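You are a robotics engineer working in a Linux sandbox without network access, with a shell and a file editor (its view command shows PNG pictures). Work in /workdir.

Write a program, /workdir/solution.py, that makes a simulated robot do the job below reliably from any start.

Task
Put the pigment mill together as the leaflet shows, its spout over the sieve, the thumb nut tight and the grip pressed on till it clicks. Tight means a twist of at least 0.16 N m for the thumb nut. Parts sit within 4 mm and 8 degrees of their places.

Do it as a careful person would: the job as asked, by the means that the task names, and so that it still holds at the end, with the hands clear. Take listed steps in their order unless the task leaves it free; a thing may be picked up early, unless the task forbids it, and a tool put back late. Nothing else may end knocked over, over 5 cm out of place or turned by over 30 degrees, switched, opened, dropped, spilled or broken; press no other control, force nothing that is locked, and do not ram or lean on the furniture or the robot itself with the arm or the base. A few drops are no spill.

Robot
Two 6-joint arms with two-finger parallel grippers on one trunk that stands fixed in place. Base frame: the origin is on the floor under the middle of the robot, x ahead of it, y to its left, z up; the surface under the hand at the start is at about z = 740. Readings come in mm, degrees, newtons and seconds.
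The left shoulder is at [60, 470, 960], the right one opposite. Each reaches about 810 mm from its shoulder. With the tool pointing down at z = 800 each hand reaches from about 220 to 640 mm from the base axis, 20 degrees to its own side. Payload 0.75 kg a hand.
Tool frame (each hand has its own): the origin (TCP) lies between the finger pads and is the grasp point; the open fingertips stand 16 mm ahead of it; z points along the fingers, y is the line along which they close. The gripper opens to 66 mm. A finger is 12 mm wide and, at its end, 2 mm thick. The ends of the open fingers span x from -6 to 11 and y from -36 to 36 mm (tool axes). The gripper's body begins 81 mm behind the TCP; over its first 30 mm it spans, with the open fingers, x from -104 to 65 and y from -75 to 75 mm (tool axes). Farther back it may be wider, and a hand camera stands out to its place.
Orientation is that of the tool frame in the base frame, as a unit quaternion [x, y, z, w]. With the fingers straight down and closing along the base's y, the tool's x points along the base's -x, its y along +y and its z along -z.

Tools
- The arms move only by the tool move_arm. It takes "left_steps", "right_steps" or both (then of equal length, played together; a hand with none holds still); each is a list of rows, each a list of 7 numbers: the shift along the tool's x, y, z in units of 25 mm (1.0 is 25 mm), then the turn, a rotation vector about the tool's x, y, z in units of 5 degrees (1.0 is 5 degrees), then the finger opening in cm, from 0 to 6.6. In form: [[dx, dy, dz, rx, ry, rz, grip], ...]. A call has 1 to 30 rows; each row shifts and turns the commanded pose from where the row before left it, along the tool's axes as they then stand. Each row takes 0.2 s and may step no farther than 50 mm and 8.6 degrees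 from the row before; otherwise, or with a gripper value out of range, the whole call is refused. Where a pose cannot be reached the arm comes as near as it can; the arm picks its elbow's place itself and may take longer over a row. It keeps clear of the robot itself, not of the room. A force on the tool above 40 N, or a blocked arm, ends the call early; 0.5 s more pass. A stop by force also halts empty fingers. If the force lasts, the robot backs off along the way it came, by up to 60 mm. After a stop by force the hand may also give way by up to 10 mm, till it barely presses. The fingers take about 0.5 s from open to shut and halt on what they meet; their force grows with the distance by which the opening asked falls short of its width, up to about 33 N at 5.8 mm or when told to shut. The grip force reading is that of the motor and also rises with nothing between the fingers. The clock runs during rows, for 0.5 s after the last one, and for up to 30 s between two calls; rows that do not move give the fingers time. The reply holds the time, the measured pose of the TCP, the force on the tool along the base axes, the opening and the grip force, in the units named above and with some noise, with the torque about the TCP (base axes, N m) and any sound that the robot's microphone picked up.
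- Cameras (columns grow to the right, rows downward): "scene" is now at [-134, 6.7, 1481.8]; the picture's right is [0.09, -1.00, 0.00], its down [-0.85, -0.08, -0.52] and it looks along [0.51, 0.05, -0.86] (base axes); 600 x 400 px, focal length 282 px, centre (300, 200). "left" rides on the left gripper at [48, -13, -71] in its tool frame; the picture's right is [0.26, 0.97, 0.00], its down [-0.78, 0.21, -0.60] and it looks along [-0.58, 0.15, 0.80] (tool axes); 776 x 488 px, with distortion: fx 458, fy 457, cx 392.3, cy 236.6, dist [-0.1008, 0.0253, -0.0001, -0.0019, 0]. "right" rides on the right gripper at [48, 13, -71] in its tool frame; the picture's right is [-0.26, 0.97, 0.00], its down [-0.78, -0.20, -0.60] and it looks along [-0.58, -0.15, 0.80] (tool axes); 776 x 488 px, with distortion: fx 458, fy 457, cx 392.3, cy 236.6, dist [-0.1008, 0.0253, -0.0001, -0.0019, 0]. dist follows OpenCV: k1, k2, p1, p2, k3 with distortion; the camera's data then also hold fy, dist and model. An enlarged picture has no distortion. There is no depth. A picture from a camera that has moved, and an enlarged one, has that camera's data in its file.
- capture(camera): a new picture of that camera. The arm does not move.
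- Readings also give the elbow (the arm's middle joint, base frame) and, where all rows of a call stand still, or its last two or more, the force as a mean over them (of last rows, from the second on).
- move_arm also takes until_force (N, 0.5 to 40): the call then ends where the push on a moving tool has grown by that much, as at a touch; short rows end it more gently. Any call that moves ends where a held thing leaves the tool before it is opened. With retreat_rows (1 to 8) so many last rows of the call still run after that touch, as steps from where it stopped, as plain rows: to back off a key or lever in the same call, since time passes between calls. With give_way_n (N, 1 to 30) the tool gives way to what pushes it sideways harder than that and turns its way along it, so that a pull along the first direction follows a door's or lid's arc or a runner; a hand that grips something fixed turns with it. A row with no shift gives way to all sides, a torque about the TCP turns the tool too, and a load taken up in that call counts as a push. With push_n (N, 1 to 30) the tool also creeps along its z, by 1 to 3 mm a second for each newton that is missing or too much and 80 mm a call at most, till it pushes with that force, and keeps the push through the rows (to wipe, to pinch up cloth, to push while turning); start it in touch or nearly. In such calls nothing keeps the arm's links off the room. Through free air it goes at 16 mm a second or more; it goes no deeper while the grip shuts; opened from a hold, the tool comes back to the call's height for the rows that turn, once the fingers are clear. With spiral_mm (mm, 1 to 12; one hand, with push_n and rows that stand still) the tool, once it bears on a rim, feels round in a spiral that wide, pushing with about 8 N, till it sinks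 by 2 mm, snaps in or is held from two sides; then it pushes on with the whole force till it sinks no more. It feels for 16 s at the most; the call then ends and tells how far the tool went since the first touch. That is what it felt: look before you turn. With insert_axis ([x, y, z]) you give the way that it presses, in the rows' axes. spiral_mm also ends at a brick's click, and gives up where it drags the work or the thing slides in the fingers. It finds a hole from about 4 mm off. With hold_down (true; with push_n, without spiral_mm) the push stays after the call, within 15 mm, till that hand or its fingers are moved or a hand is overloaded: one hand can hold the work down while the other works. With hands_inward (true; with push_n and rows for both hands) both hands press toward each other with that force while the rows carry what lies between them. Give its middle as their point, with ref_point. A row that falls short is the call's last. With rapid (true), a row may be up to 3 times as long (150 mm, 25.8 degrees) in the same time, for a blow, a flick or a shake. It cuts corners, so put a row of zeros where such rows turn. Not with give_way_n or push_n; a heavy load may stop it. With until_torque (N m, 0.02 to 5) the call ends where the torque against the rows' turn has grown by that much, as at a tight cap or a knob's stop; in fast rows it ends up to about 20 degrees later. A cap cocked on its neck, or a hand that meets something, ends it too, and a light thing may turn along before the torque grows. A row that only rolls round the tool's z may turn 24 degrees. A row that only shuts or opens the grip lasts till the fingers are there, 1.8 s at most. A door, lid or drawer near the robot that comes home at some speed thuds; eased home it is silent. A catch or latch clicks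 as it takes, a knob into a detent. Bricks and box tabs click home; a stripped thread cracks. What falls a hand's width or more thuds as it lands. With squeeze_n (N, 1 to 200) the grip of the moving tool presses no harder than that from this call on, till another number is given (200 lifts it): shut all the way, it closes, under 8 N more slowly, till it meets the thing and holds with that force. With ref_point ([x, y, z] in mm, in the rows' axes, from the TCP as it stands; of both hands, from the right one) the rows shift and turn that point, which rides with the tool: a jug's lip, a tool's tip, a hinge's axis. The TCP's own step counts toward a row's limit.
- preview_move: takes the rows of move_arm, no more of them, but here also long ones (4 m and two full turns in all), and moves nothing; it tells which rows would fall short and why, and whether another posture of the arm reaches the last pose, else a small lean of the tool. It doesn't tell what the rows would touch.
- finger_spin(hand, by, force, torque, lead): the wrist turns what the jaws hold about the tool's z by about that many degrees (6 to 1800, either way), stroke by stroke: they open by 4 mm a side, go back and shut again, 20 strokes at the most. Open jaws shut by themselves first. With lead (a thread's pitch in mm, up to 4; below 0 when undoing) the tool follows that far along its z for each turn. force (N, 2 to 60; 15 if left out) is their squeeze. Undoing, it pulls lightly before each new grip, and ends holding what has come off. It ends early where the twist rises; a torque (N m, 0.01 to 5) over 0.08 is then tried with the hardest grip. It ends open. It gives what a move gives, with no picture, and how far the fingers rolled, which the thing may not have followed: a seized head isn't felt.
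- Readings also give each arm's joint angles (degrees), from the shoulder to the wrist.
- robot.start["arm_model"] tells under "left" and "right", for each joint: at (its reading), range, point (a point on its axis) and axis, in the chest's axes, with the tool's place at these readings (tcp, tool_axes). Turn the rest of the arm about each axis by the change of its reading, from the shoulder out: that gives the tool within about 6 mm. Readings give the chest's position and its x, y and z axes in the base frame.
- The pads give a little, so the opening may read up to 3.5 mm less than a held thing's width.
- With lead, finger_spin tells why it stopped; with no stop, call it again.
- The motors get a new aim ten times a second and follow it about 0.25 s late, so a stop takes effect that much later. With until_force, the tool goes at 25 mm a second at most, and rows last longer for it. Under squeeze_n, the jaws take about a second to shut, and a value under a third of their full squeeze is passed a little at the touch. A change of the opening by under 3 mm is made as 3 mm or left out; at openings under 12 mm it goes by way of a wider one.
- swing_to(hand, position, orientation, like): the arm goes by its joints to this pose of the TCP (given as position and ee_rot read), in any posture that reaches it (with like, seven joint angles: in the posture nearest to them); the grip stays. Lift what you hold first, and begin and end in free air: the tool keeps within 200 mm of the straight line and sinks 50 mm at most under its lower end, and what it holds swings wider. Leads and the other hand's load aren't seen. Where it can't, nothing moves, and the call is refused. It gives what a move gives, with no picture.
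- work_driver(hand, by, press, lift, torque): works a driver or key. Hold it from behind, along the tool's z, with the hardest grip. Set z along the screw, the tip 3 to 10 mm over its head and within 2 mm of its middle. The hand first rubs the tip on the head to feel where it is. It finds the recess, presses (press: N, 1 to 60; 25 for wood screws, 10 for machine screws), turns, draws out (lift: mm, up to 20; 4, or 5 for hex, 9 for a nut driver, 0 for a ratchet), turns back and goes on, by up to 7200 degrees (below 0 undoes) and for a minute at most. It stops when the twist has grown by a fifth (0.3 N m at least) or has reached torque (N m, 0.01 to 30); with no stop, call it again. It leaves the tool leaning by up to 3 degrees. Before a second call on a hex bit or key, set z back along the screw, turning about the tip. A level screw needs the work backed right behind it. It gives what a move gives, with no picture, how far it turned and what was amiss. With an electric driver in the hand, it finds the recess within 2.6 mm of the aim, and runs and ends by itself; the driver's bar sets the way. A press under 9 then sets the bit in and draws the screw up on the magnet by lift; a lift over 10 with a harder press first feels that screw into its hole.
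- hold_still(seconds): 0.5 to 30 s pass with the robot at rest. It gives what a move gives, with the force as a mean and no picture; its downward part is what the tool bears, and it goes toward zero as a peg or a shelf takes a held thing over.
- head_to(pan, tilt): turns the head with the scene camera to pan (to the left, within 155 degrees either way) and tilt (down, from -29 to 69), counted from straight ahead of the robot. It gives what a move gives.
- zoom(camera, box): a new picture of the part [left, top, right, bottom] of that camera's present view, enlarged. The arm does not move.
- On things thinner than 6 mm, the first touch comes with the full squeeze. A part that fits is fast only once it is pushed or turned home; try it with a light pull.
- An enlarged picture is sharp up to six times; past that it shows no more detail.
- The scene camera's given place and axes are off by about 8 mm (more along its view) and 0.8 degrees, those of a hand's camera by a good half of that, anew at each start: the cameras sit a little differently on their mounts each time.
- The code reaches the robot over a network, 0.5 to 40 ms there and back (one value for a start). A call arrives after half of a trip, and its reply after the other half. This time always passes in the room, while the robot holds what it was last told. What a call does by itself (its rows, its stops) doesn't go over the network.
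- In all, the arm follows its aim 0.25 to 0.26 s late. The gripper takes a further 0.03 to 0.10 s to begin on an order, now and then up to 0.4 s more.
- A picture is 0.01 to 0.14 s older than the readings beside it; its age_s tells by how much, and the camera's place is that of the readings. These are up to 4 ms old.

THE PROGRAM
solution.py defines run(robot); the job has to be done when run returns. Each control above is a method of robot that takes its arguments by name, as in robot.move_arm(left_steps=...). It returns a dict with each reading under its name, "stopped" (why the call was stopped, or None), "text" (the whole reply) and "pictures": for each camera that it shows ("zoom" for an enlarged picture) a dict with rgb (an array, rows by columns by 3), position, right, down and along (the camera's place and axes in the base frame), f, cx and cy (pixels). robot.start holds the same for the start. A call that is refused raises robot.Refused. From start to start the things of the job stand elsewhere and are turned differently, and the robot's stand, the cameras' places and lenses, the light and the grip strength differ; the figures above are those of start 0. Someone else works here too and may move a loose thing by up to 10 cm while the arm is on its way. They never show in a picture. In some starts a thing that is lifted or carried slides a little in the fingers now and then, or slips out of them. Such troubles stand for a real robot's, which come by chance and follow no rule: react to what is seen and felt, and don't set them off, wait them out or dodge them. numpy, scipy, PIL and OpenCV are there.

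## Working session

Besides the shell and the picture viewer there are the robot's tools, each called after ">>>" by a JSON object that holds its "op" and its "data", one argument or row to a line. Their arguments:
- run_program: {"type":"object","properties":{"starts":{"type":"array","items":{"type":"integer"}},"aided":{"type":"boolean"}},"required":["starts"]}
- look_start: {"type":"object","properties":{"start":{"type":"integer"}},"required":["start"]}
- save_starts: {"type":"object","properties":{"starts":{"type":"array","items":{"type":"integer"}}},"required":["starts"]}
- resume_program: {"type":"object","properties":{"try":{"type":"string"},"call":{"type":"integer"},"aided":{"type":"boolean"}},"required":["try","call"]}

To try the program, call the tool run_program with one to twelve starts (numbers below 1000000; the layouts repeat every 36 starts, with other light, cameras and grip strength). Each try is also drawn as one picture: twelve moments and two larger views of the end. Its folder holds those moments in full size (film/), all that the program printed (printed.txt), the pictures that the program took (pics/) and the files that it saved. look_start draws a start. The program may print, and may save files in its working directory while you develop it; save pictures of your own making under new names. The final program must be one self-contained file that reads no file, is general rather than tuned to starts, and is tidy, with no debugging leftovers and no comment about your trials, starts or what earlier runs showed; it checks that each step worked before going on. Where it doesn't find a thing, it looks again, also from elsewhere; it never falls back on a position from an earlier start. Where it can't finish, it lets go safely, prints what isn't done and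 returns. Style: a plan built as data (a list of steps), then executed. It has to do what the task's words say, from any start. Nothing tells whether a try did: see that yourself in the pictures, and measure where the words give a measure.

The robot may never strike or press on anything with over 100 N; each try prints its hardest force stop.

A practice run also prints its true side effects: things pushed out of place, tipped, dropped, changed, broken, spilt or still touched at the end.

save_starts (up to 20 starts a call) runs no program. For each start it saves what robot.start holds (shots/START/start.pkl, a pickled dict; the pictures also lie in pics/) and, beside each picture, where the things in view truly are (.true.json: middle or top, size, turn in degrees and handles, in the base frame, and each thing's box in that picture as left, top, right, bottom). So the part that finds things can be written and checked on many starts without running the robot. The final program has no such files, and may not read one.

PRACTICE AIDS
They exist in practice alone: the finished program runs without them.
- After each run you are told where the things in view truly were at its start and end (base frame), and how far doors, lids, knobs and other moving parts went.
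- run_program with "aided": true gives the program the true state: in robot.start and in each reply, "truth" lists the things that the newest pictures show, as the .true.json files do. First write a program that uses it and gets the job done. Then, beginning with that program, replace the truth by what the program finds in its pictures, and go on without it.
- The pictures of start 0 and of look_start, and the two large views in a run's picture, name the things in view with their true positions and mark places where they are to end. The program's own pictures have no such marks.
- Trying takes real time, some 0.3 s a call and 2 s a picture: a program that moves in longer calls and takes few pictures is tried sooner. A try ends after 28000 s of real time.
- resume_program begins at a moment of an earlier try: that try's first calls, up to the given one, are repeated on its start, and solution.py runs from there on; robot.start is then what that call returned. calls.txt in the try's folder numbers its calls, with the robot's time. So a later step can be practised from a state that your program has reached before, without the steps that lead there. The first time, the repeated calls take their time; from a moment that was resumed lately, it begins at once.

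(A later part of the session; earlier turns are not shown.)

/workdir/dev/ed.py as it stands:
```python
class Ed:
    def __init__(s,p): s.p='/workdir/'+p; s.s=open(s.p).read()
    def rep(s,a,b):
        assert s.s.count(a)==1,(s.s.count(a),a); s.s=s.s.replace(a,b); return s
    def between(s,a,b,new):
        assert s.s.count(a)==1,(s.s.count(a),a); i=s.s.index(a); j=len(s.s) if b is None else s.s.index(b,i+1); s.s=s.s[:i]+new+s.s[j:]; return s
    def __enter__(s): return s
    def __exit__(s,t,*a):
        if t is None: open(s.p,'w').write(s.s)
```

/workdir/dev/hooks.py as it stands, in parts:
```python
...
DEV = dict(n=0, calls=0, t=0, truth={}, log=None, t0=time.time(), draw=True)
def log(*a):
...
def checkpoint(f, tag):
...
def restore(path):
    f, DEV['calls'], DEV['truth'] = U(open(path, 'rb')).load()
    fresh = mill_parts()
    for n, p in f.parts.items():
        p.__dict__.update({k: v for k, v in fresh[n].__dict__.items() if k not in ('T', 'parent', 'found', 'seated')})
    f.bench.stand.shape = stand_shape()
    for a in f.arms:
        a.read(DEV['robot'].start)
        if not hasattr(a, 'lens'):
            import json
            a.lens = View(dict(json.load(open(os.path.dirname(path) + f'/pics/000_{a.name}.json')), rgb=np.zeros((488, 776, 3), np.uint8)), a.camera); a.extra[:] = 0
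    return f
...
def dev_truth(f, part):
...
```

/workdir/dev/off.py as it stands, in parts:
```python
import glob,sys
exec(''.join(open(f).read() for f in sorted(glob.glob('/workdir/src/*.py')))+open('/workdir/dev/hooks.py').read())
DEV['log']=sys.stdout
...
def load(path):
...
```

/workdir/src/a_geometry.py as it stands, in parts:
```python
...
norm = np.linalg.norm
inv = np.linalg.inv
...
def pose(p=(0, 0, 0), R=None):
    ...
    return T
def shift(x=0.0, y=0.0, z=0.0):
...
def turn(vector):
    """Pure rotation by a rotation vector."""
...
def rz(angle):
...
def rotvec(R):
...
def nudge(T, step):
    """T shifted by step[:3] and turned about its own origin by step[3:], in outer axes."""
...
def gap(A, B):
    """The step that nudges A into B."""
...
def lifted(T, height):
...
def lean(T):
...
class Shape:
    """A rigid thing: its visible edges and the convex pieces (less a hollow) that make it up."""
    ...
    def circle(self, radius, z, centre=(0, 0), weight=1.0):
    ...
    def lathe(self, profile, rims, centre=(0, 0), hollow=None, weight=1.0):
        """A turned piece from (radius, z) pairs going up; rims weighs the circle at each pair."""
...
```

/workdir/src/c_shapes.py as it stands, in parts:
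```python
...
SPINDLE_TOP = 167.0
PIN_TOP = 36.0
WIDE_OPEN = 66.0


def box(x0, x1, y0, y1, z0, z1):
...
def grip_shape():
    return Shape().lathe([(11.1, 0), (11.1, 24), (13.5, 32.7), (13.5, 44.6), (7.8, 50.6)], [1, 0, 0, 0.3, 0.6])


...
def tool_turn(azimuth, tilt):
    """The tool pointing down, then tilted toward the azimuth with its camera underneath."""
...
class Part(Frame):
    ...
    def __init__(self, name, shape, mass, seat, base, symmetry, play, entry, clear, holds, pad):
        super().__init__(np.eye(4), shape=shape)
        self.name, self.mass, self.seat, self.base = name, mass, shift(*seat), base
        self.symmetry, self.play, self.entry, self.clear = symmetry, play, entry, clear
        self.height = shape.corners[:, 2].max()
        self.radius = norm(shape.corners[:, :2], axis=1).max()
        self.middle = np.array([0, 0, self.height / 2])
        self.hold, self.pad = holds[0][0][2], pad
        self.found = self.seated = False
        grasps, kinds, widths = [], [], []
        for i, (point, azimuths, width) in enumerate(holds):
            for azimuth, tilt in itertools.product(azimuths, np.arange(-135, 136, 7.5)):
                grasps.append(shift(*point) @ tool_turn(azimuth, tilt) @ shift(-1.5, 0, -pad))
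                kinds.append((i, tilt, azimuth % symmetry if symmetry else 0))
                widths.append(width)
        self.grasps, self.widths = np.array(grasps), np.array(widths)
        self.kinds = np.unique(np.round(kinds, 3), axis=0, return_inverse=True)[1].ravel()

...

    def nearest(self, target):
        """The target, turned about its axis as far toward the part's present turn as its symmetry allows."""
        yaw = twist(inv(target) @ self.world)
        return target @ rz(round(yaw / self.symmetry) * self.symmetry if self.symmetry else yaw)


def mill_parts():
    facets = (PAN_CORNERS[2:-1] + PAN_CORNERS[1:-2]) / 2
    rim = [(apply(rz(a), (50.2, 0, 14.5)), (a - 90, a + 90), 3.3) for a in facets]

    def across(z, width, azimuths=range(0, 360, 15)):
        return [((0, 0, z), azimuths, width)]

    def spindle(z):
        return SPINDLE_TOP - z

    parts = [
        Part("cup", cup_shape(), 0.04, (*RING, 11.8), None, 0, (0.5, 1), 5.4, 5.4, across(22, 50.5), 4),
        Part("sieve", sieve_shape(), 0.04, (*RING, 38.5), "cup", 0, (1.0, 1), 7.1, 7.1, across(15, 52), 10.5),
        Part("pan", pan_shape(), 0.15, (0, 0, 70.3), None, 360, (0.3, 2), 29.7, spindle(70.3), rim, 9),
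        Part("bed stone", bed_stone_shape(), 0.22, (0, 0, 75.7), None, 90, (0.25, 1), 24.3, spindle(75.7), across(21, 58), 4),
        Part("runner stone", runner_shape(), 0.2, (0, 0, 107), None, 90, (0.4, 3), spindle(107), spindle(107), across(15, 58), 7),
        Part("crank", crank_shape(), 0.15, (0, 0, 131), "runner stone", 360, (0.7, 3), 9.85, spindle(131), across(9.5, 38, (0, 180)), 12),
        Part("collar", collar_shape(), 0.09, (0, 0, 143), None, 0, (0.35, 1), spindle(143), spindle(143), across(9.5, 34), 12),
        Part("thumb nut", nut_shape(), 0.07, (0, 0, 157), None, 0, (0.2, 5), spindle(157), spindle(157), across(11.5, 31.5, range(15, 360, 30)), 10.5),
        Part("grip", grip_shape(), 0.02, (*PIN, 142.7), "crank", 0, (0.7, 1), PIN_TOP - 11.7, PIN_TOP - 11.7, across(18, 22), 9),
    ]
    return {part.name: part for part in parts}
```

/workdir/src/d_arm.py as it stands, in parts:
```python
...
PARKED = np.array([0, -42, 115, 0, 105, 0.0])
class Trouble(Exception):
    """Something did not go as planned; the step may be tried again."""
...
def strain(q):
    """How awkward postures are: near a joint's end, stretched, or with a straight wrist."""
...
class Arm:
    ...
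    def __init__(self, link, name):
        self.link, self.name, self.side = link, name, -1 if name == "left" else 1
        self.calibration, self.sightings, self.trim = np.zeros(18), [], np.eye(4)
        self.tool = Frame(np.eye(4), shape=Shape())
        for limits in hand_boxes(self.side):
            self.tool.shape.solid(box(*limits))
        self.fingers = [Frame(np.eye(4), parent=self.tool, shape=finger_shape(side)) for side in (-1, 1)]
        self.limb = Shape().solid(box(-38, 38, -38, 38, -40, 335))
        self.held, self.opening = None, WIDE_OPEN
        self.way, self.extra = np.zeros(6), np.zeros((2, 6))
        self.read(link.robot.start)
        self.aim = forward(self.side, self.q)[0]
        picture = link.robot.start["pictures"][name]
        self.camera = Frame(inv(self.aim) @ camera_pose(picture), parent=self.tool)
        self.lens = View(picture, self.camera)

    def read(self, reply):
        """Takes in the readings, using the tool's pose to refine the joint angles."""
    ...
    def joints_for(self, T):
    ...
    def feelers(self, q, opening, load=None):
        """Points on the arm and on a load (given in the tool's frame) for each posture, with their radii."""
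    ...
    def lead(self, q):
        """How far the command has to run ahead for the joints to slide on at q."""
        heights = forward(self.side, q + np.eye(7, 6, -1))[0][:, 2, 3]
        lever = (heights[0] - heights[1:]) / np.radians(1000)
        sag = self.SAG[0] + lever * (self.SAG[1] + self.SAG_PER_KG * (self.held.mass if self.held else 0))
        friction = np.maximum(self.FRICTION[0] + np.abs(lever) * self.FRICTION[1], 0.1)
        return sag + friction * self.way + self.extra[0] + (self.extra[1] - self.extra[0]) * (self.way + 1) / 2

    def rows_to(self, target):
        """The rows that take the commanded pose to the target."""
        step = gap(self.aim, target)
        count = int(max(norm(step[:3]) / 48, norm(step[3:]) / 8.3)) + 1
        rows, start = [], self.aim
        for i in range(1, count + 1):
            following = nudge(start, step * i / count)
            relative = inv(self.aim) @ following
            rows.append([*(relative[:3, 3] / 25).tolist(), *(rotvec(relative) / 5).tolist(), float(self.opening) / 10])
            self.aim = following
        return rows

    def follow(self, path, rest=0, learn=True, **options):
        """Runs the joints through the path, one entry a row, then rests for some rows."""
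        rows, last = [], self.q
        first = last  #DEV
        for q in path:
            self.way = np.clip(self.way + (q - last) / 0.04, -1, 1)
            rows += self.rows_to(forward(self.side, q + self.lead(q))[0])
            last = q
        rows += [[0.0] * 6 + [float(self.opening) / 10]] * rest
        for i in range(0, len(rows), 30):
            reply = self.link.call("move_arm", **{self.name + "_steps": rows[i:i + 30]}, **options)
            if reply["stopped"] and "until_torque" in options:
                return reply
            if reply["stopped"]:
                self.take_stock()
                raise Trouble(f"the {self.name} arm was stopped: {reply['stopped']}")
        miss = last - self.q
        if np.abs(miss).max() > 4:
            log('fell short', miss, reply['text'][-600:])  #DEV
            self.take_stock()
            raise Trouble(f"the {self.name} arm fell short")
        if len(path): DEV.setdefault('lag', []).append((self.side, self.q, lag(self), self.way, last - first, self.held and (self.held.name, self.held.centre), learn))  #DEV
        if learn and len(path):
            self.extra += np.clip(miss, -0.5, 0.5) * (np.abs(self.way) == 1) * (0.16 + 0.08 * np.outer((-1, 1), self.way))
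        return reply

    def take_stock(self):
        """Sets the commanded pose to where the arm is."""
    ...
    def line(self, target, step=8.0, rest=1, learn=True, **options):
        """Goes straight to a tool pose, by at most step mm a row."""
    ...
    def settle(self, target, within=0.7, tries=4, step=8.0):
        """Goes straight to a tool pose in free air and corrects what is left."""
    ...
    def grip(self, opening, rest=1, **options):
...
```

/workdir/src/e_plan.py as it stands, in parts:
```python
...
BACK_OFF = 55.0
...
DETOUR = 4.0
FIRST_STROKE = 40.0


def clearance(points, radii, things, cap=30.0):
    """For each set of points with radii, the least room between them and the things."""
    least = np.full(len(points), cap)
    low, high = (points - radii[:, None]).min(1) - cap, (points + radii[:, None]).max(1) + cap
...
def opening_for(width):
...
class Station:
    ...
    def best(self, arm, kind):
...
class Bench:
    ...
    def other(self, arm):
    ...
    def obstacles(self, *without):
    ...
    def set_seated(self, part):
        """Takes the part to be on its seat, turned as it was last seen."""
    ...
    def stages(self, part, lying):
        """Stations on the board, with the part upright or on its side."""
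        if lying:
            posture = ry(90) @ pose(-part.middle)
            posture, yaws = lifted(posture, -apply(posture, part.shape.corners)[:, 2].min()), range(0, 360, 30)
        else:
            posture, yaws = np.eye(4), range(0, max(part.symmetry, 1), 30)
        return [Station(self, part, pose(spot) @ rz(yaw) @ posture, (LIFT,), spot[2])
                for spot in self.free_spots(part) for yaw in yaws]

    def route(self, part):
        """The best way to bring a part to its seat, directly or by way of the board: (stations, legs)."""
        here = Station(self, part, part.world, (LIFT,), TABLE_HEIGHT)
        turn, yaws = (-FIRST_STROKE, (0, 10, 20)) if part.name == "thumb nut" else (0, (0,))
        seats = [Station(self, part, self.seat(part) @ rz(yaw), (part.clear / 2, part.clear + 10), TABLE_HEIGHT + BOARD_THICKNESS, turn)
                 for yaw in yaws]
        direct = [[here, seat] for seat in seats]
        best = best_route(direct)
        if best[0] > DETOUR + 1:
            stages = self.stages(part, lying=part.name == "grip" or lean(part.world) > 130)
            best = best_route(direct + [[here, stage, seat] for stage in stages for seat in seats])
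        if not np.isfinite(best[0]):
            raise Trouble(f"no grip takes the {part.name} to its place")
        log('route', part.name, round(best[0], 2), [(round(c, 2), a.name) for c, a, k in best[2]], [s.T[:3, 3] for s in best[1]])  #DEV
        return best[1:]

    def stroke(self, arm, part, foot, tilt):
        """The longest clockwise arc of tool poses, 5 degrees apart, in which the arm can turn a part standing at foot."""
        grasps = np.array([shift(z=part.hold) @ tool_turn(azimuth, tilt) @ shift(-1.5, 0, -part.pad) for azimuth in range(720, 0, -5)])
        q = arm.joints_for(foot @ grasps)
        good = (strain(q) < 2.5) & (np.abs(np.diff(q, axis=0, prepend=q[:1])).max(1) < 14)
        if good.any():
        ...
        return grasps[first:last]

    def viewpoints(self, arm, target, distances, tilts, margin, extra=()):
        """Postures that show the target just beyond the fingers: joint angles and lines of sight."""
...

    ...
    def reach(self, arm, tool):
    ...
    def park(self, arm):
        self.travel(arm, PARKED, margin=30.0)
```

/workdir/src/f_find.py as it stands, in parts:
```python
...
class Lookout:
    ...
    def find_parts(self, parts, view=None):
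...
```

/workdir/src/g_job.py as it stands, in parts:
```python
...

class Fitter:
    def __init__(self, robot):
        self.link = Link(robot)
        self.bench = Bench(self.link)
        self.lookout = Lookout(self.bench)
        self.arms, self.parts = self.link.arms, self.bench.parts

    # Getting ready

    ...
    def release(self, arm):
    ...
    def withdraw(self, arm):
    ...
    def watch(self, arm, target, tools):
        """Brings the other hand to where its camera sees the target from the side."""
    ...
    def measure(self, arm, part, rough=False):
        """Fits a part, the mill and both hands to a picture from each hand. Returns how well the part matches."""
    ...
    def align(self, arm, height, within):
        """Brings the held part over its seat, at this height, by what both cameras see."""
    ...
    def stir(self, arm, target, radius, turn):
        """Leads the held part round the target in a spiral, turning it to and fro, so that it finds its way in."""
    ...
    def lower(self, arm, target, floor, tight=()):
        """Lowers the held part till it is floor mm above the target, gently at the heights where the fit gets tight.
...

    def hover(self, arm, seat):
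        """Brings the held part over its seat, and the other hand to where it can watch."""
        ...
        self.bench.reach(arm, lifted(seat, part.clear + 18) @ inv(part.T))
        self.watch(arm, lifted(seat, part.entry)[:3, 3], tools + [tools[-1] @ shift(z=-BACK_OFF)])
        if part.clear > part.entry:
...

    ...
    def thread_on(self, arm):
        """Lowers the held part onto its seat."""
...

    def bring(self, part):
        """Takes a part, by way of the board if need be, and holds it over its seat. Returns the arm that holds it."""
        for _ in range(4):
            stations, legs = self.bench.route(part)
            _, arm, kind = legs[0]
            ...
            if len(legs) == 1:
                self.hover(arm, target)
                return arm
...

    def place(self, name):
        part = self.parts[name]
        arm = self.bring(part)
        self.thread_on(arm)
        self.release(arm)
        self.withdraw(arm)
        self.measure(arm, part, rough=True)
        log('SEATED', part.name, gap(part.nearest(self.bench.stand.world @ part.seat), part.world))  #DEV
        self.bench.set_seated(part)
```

View /tmp/m.jpg

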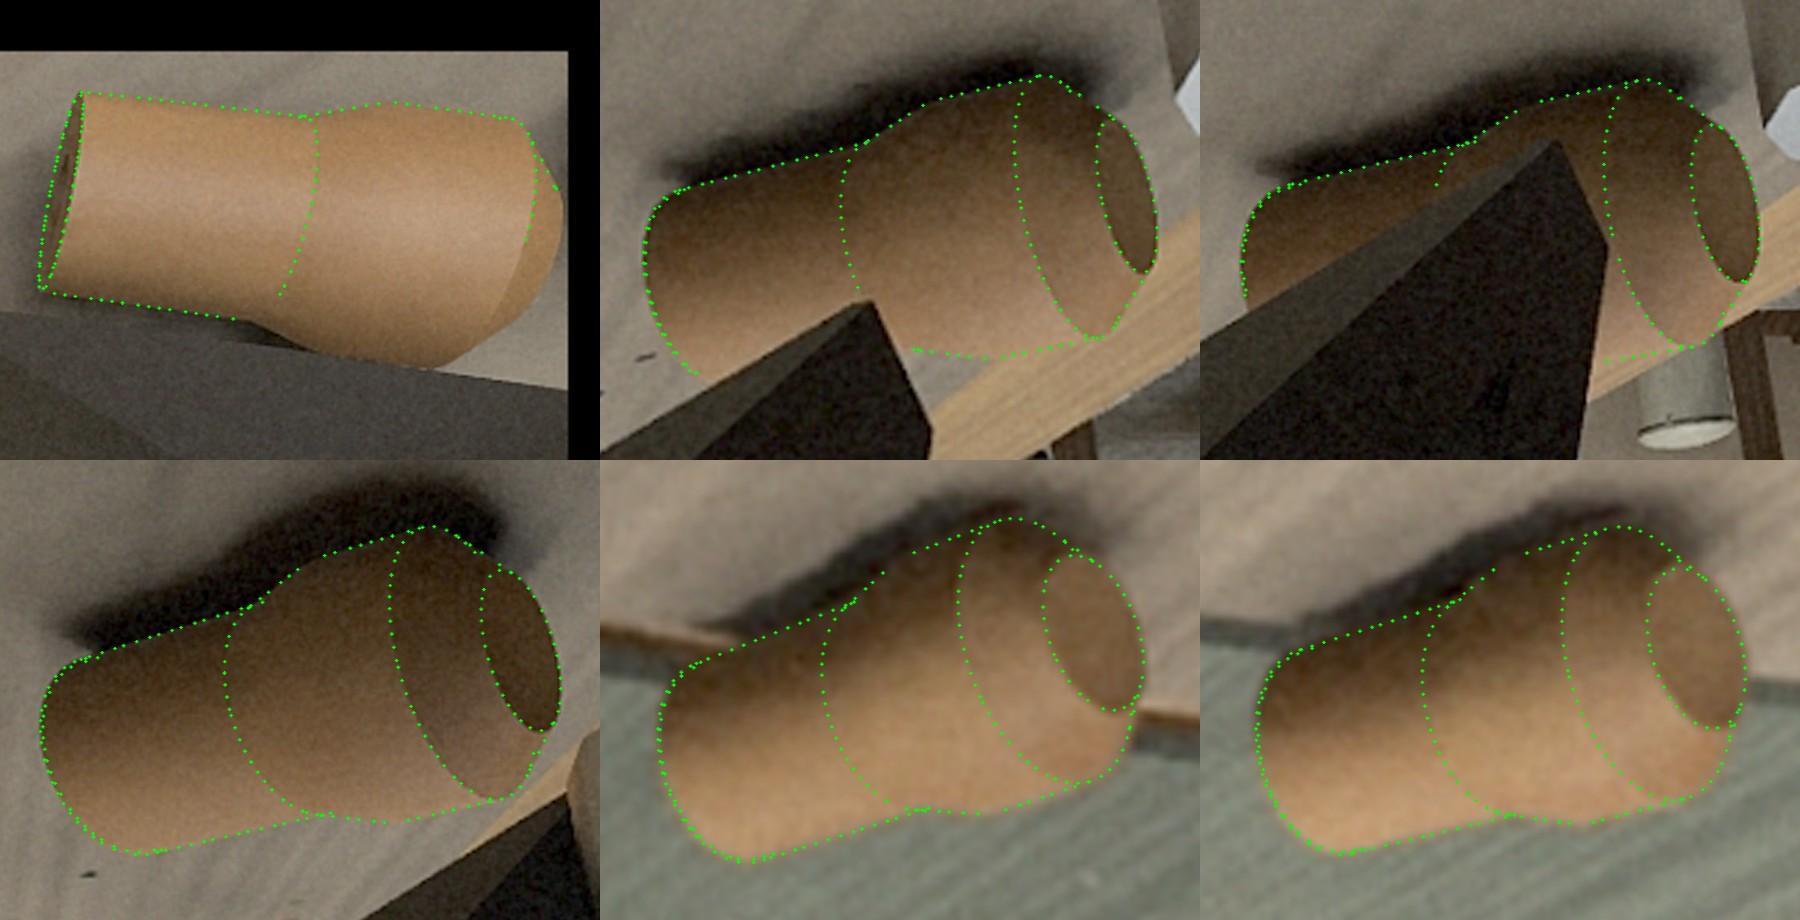

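```bash
cd /workdir && python3 - <<'EOF'
import sys; sys.path.insert(0,'/workdir/dev')
from ed import Ed
with Ed('src/c_shapes.py') as e:
    e.rep('''    return Shape().lathe([(11.1, 0), (11.1, 24), (13.5, 32.7), (13.5, 44.6), (7.8, 50.6)], [1, 0, 0, 0.3, 0.6])''',
    '''    return Shape().lathe([(11.1, 0), (11.15, 24), (13.6, 32.6), (13.55, 44.6), (7.85, 50.6)], [1, 0, 0, 0.4, 0.7]).circle(4.3, 0)''')
    e.rep("across(18, 22), 9)","across(15, 22.2), 9)")
    e.rep('''PIN_TOP = 36.0
''','''PIN_TOP = 36.0
THREAD_START = 8.4
PITCH = 1.25
''')
with Ed('src/d_arm.py') as e:
    e.rep('''            following = nudge(start, step * i / count)
            relative = inv(self.aim) @ following
            rows.append([*(relative[:3, 3] / 25).tolist(), *(rotvec(relative) / 5).tolist(), float(self.opening) / 10])
            self.aim = following
''','''            relative = inv(self.aim) @ nudge(start, step * i / count)
            row = np.round(np.r_[relative[:3, 3] / 25, rotvec(relative) / 5], 2)
            rows.append(row.tolist() + [round(float(self.opening) / 10, 2)])
            self.aim = self.aim @ nudge(np.eye(4), row * np.repeat([25, 5], 3))
''')
    e.rep('''(self.SAG[1] + self.SAG_PER_KG * (self.held.mass if self.held else 0))''','''(self.SAG[1] + self.SAG_PER_KG * ((self.held.mass if self.held else 0) - self.push / 9.8))''')
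    e.rep('''self.held, self.opening = None, WIDE_OPEN''','''self.held, self.opening, self.push = None, WIDE_OPEN, 0.0''')
    e.rep('''self.held and (self.held.name, self.held.centre), learn))''','''self.held and (self.held.name, self.held.centre), learn, np.r_[reply[self.name + '_force'], reply[self.name + '_ft_torque']], self.push))''')
with Ed('src/e_plan.py') as e:
    e.between('''    def stroke(self''','''    def viewpoints''','''    def turnable(self, arm, part, tools):
        """Which of a row of tool poses, a few degrees apart round the part, the arm can pass through."""
        q = arm.joints_for(tools)
        good = (strain(q) < 2.6) & (np.abs(np.diff(q, axis=0, prepend=q[:1])).max(1) < 14)
        if good.any():
            good[good] = clearance(*arm.feelers(q[good], opening_for(part.widths[0])), self.obstacles(part), cap=3.0) > 2
        return good

    def best_stroke(self, part, handy):
        """The arm, the grasp to begin with and the angle of the longest clockwise stroke for a part on the spindle."""
        strokes, foot = [], lifted(self.seat(part), THREAD_START / 2)
        for arm, tilt in itertools.product(self.arms, np.arange(-45, 61, 3.75)):
            grasps = np.array([part.grasp(azimuth, tilt) for azimuth in range(720, 0, -5)])
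            ends = np.flatnonzero(np.diff(np.r_[0, self.turnable(arm, part, foot @ grasps), 0])).reshape(-1, 2)
            strokes += [(arm, grasps[first], 5.0 * (last - 1 - first)) for first, last in ends]
        arm, grasp, angle = max(strokes, key=lambda s: s[2] * (1.15 if s[0] is handy else 1), default=(None, None, 0))
        if angle < 25:
            raise Trouble(f"no hand can turn the {part.name}")
        return arm, grasp, min(angle, 210.0)

''')
    e.rep('''        self.travel(arm, PARKED, margin=30.0)
''','''        if np.abs(arm.q - PARKED).max() > 3:
            self.travel(arm, PARKED, margin=30.0)
            arm.take_stock()
''')
with Ed('src/c_shapes.py') as e:
    e.rep('''        self.hold, self.pad = holds[0][0][2], pad
''','''        self.hold, self.pad = holds[0][0], pad
''')
    e.rep('''grasps.append(shift(*point) @ tool_turn(azimuth, tilt) @ shift(-1.5, 0, -pad))''','''grasps.append(self.grasp(azimuth, tilt, point))''')
    e.rep('''    def nearest(self''','''    def grasp(self, azimuth, tilt, point=None):
        """The tool's pose in the part's frame."""
        return shift(*(self.hold if point is None else point)) @ tool_turn(azimuth, tilt) @ shift(-1.5, 0, -self.pad)

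    def nearest(self''')
with Ed('src/g_job.py') as e:
    e.between('''    def place(self''',None,'''    def place(self, name):
        part = self.parts[name]
        arm = self.bring(part)
        self.thread_on(arm)
        self.release(arm)
        self.withdraw(arm)
        self.measure(arm, part, rough=True)
        log('SEATED', part.name, gap(part.nearest(self.bench.stand.world @ part.seat), part.world))  #DEV
        self.bench.set_seated(part)

    # The thumb nut

    def arc(self, part, tool, angle, step):
        """The tool poses, at most step degrees apart, of a turn about the part's seat."""
        seat = self.bench.seat(part)
        return np.array([seat @ rz(a) @ inv(seat) @ tool for a in np.linspace(0, angle, int(abs(angle) / step) + 2)])

    def height(self, part):
        return (inv(self.bench.seat(part)) @ part.world)[2, 3]

    def start_thread(self, name):
        """Sets the nut on the spindle's tip and gives it a first turn."""
        part = self.parts[name]
        arm = self.bring(part, turn=-FIRST_STROKE)
        for attempt in range(5):
            self.align(arm, part.entry + 5, 1.0)
            pressed = lifted(part.nearest(self.bench.seat(part)), THREAD_START - 3.5)
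            arm.line(pressed @ inv(part.T), step=4, rest=0, learn=False)
            self.stir(arm, pressed, 1.5 + 0.3 * attempt, 0)
            self.measure(arm, part, rough=True)
            miss = gap(part.nearest(lifted(self.bench.seat(part), THREAD_START)), part.world)
            log('thread', miss, dev_truth(self, part))  #DEV
            if norm(miss[:2]) < 1.6 and miss[2] < 0.8 and norm(miss[3:]) < 4:
                break
            arm.line(lifted(arm.tool.T, 7), step=4, rest=2, learn=False)
        else:
            raise Trouble(f"the {part.name} does not find the thread")
        tools = self.arc(part, lifted(part.world, -2) @ inv(part.T), -FIRST_STROKE, 5)
        arm.follow(arm.joints_for(tools[1:]), learn=False)
        self.release(arm)
        part.seated = True
        self.withdraw(arm)
        self.measure(arm, part, rough=True)
        if self.height(part) > THREAD_START + 0.7 or lean(part.world) > 4:
            part.seated = False
            raise Trouble(f"the {part.name} has not caught the thread")
        self.handy = arm

    def screw_tight(self, name):
        """Turns the nut down stroke by stroke till the twist stops the hand twice in a row."""
        bench, part = self.bench, self.parts[name]
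        arm, grasp, angle = bench.best_stroke(part, self.handy)
        log('strokes', arm.name, angle, grasp[:3, 2])  #DEV
        height, stops, idle, unseen = self.height(part), 0, 0, np.inf

        def first_pose():
            return lifted(bench.seat(part), height) @ grasp

        bench.park(bench.other(arm))
        arm.opening = opening_for(part.widths[0])
        bench.reach(arm, first_pose() @ shift(z=-BACK_OFF))
        self.watch(arm, part.centre, [*self.arc(part, first_pose(), -angle, 20), first_pose() @ shift(z=-BACK_OFF)])
        self.measure(arm, part, rough=True)
        arm.line(first_pose(), step=6)
        for _ in range(int(1.5 * THREAD_START / PITCH * 360 / angle) + 6):
            travel = PITCH * angle / 360
            if unseen > 400 or height < travel + 0.6:
                part.T = part.nearest(lifted(bench.seat(part), height))
                if self.measure(arm, part) < 0.35:
                    raise Trouble(f"the {part.name} is not seen on the spindle")
                height, unseen = self.height(part), 0
                log('nut at', height, dev_truth(self, part))  #DEV
                idle += height < 0.45
                if height < 0.8 and (stops >= 2 or idle > 2 + 150 / angle):
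                    self.withdraw(arm)
                    return bench.set_seated(part)
                if stops >= 4:
                    raise Trouble(f"the {part.name} binds before it is down")
                arm.settle(first_pose(), within=1.5, tries=1)
            tools = self.arc(part, first_pose(), -angle, 3 if height < travel + 0.4 else 7.9)
            arm.grip(0)
            if abs(arm.width - part.widths[0]) > 3.5:
                raise Trouble(f"the fingers missed the {part.name}")
            stopped = arm.follow(arm.joints_for(tools[1:]), learn=False, until_torque=TWIST)["stopped"]
            log(' stroke', DEV['last'][arm.name + '_ft_torque'], gap(tools[-1], arm.tool.T))  #DEV
            arm.grip(part.widths[0] + 14)
            turned = min(np.linspace(0, angle, len(tools))[np.argmin([norm(gap(T, arm.tool.T)[3:]) for T in tools])], angle)
            if stopped:
                arm.take_stock()
            stops, unseen = (stops + 1, np.inf) if stopped else (0, unseen + angle)
            height = max(height - PITCH * turned / 360, 0)
            arm.follow(arm.joints_for(self.arc(part, first_pose(), -turned, 7.9)[-2::-1]))
        raise Trouble(f"the {part.name} does not get tight")


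''')
    e.rep('''    def bring(self, part):''','''    def bring(self, part, turn=0.0):''')
    e.rep('''self.bench.route(part)''','''self.bench.route(part, turn)''')
    e.rep('''self.hover(arm, target)''','''self.hover(arm, target, turn)''')
    e.rep('''    def hover(self, arm, seat):''','''    def hover(self, arm, seat, turn):''')
    e.rep('''        self.watch(arm, lifted(seat, part.entry)[:3, 3], tools + [tools[-1] @ shift(z=-BACK_OFF)])''','''        last = seat @ rz(turn) @ inv(part.T)
        self.watch(arm, lifted(seat, part.entry)[:3, 3], tools + [last, last @ shift(z=-BACK_OFF)])''')
    e.rep('''        self.arms, self.parts = self.link.arms, self.bench.parts
''','''        self.arms, self.parts, self.handy = self.link.arms, self.bench.parts, None
''')
    e.rep('''

class Fitter:''','''
FIRST_STROKE = 40.0
TWIST = 0.27


class Fitter:''')
with Ed('src/e_plan.py') as e:
    e.rep('''FIRST_STROKE = 40.0
''','')
    e.rep('''    def route(self, part):
        """The best way to bring a part to its seat, directly or by way of the board: (stations, legs)."""''','''    def route(self, part, turn):
        """The best way to bring a part to its seat and turn it there, directly or by way of the board: (stations, legs)."""''')
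    e.rep('''        turn, yaws = (-FIRST_STROKE, (0, 10, 20)) if part.name == "thumb nut" else (0, (0,))
''','')
    e.rep('''                 for yaw in yaws]
        direct''','''                 for yaw in ((0, 10, 20) if turn else (0,))]
        direct''')
with Ed('dev/hooks.py') as e:
    e.rep('''        a.read(DEV['robot'].start)
''','''        a.__dict__.setdefault('push', 0.0); a.read(DEV['robot'].start)
''')
EOF
cat > dev/r.py <<'EOF'
def rd(arm):
    r=DEV['last']; return np.array(r[arm.name+'_force']), np.array(r[arm.name+'_ft_torque']), r[arm.name+'_width']
def body(robot):
    f=restore('/workdir/runs/016_start18/ck_collar.pkl'); b=f.bench
    for a in f.arms: a.take_stock()
    f.start_thread('thumb nut'); f.screw_tight('thumb nut'); checkpoint(f,'tight')
    part=f.parts['grip']
    for a in f.arms: b.park(a)
    f.lookout.find_parts([part])
    arm=f.bring(part); checkpoint(f,'above')
    f.align(arm,part.entry+5,1.2)
    h=f.lower(arm,b.seat(part),0,tight=(part.entry,)); log('h',h,rd(arm))
    f.measure(arm,part,rough=True); log('off',gap(part.nearest(b.seat(part)),part.world),dev_truth(f,part)); checkpoint(f,'on')
    if f.height(part)>part.entry-5: return
    for F in (4,8,12,16,20,24,28):
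        arm.push=F; T=part.nearest(b.seat(part)); arm.follow([arm.joints_for(lifted(T,f.height(part))@inv(part.T))],rest=3,learn=False)
        log('push',F,rd(arm),gap(T,part.world),f.link.clicks,DEV['truth']['mill stand'])
        f.measure(arm,part); log('off',gap(part.nearest(b.seat(part)),part.world),dev_truth(f,part),dev_truth(f,f.parts['crank']))
        if f.link.clicks or DEV['truth']['mill stand']['tilt']>1: break
    for F in np.linspace(arm.push,0,4)[1:]:
        arm.push=F; arm.follow([arm.q],learn=False)
    f.release(arm); f.withdraw(arm); f.measure(arm,part,rough=True); log('off',gap(part.nearest(b.seat(part)),part.world),dev_truth(f,part))
EOF
python3 dev/build.py r && cat > /tmp/a.py <<'EOF'
exec(open('/workdir/dev/off.py').read())
f=load('runs/019_start18/ck_light3.pkl'); b=f.bench
fresh=mill_parts()
for n, p in f.parts.items(): p.__dict__.update({k: v for k, v in fresh[n].__dict__.items() if k not in ('T', 'parent', 'found', 'seated')})
t=time.time(); a,g,an=b.best_stroke(f.parts['thumb nut'],None); print(a.name,an,g[:3,2],time.time()-t)
b.set_seated(f.parts['thumb nut']); part=f.parts['grip']
for yaw in range(0,360,45):
    c=pose(part.centre); part.T=c@rz(45)@inv(c)@part.T
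    t=time.time(); st,legs=b.route(part,0); arm=legs[-1][1]; print(part.T[:3,2],round(time.time()-t,1),st[-1].tools[st[-1].best(arm,legs[-1][2])][:3,2])
EOF
python3 /tmp/a.py
```

```text
left 115.0 [-0.17  0.64 -0.75] 0.7720868587493896
[0 0s 2] route grip 6.1 [(np.float64(0.82), 'right'), (np.float64(1.28), 'left')] [array([ 388.51, -131.27,  761.81]), array([396.38, -53.39, 765.6 ]), array([523.94, 123.34, 895.1 ])]
[ 0.06 -0.99  0.09] 1.0 [ 0.01 -0.79 -0.61]
[0 0s 3] route grip 6.1 [(np.float64(0.82), 'right'), (np.float64(1.28), 'left')] [array([ 371.21, -139.78,  761.81]), array([396.38, -53.39, 765.6 ]), array([523.94, 123.34, 895.1 ])]
[ 0.75 -0.66  0.09] 0.9 [ 0.01 -0.79 -0.61]
[0 0s 4] route grip 6.1 [(np.float64(0.82), 'right'), (np.float64(1.28), 'left')] [array([ 364.99, -158.03,  761.81]), array([396.38, -53.39, 765.6 ]), array([523.94, 123.34, 895.1 ])]
[0.99 0.06 0.09] 0.9 [ 0.01 -0.79 -0.61]
[0 0s 5] route grip 6.1 [(np.float64(0.82), 'right'), (np.float64(1.28), 'left')] [array([ 373.49, -175.33,  761.81]), array([396.38, -53.39, 765.6 ]), array([523.94, 123.34, 895.1 ])]
[0.66 0.75 0.09] 0.9 [ 0.01 -0.79 -0.61]
[0 0s 6] route grip 6.1 [(np.float64(0.82), 'right'), (np.float64(1.28), 'left')] [array([ 391.74, -181.55,  761.81]), array([396.38, -53.39, 765.6 ]), array([523.94, 123.34, 895.1 ])]
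[-0.06  0.99  0.09] 0.9 [ 0.01 -0.79 -0.61]
[0 0s 7] route grip 6.1 [(np.float64(0.82), 'right'), (np.float64(1.28), 'left')] [array([ 409.04, -173.05,  761.81]), array([396.38, -53.39, 765.6 ]), array([523.94, 123.34, 895.1 ])]
[-0.75  0.66  0.09] 0.9 [ 0.01 -0.79 -0.61]
[0 0s 8] route grip 6.1 [(np.float64(0.82), 'right'), (np.float64(1.28), 'left')] [array([ 415.27, -154.8 ,  761.81]), array([396.38, -53.39, 765.6 ]), array([523.94, 123.34, 895.1 ])]
[-0.99 -0.06  0.09] 0.9 [ 0.01 -0.79 -0.61]
[0 0s 9] route grip 6.12 [(np.float64(0.84), 'right'), (np.float64(1.28), 'left')] [array([ 406.76, -137.49,  761.81]), array([396.38, -53.39, 765.6 ]), array([523.94, 123.34, 895.1 ])]
[-0.66 -0.75  0.09] 1.0 [ 0.01 -0.79 -0.61]
```

>>> {"op": "resume_program", "data": {
  "try": "016_start18",
  "call": 454,
  "aided": true
}}

```text
start 18: the program ran to its end; ended at 1071 s after 248 calls; force stops 0; side effects: none; picture: runs/020_start18/film.png
truly, at the start (base frame, mm): china cup middle [394.0, -352.0, 769.0], turned -166.0 degrees; brass sieve middle [400.0, -91.0, 762.0], turned -92.0 degrees; copper pan middle [647.0, 357.0, 763.0], turned 53.0 degrees; grey bed stone middle [403.0, 403.0, 768.0], turned 168.0 degrees; red runner stone middle [446.0, 313.0, 769.0], turned -115.0 degrees; crank arm middle [589.0, -253.0, 780.0], turned -90.0 degrees; brass collar middle [523.0, 376.0, 759.0], turned 18.0 degrees; thumb nut middle [372.0, -215.0, 760.0], turned -120.0 degrees; wooden grip middle [387.0, -159.0, 765.0], turned 49.0 degrees; mill stand middle [524.0, 0.0, 835.0], turned -90.0 degrees; mill work board middle [494.0, 5.0, 751.0], turned -90.0 degrees
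truly, at the end (base frame, mm): china cup middle [525.0, -47.0, 781.0], turned -44.0 degrees; copper pan middle [524.0, 28.0, 833.0], turned -89.0 degrees; grey bed stone middle [524.0, 41.0, 843.0], turned 93.0 degrees; red runner stone middle [523.0, 41.0, 876.0], turned 1.0 degrees; crank arm middle [522.0, 58.0, 901.0], turned -88.0 degrees; brass collar middle [524.0, 41.0, 902.0], turned -108.0 degrees; thumb nut middle [524.0, 40.0, 917.0], turned -53.0 degrees; wooden grip middle [520.0, 120.0, 920.0], turned 94.0 degrees; mill stand middle [524.0, 0.0, 835.0], turned -90.0 degrees; mill work board middle [494.0, 5.0, 751.0], turned -90.0 degrees; mill leaflet middle [798.0, -22.0, 873.0], turned -88.0 degrees; blue work t-shirt middle [532.0, 552.0, 784.0], its own corners (two of the hem, then the upper outer ends) [[626.0, 560.0, 744.0], [522.0, 533.0, 742.0], [613.0, 681.0, 752.0], [601.0, 493.0, 741.0]], the middle of its top edge [422.0, 584.0, 744.0], 12% lying open
```

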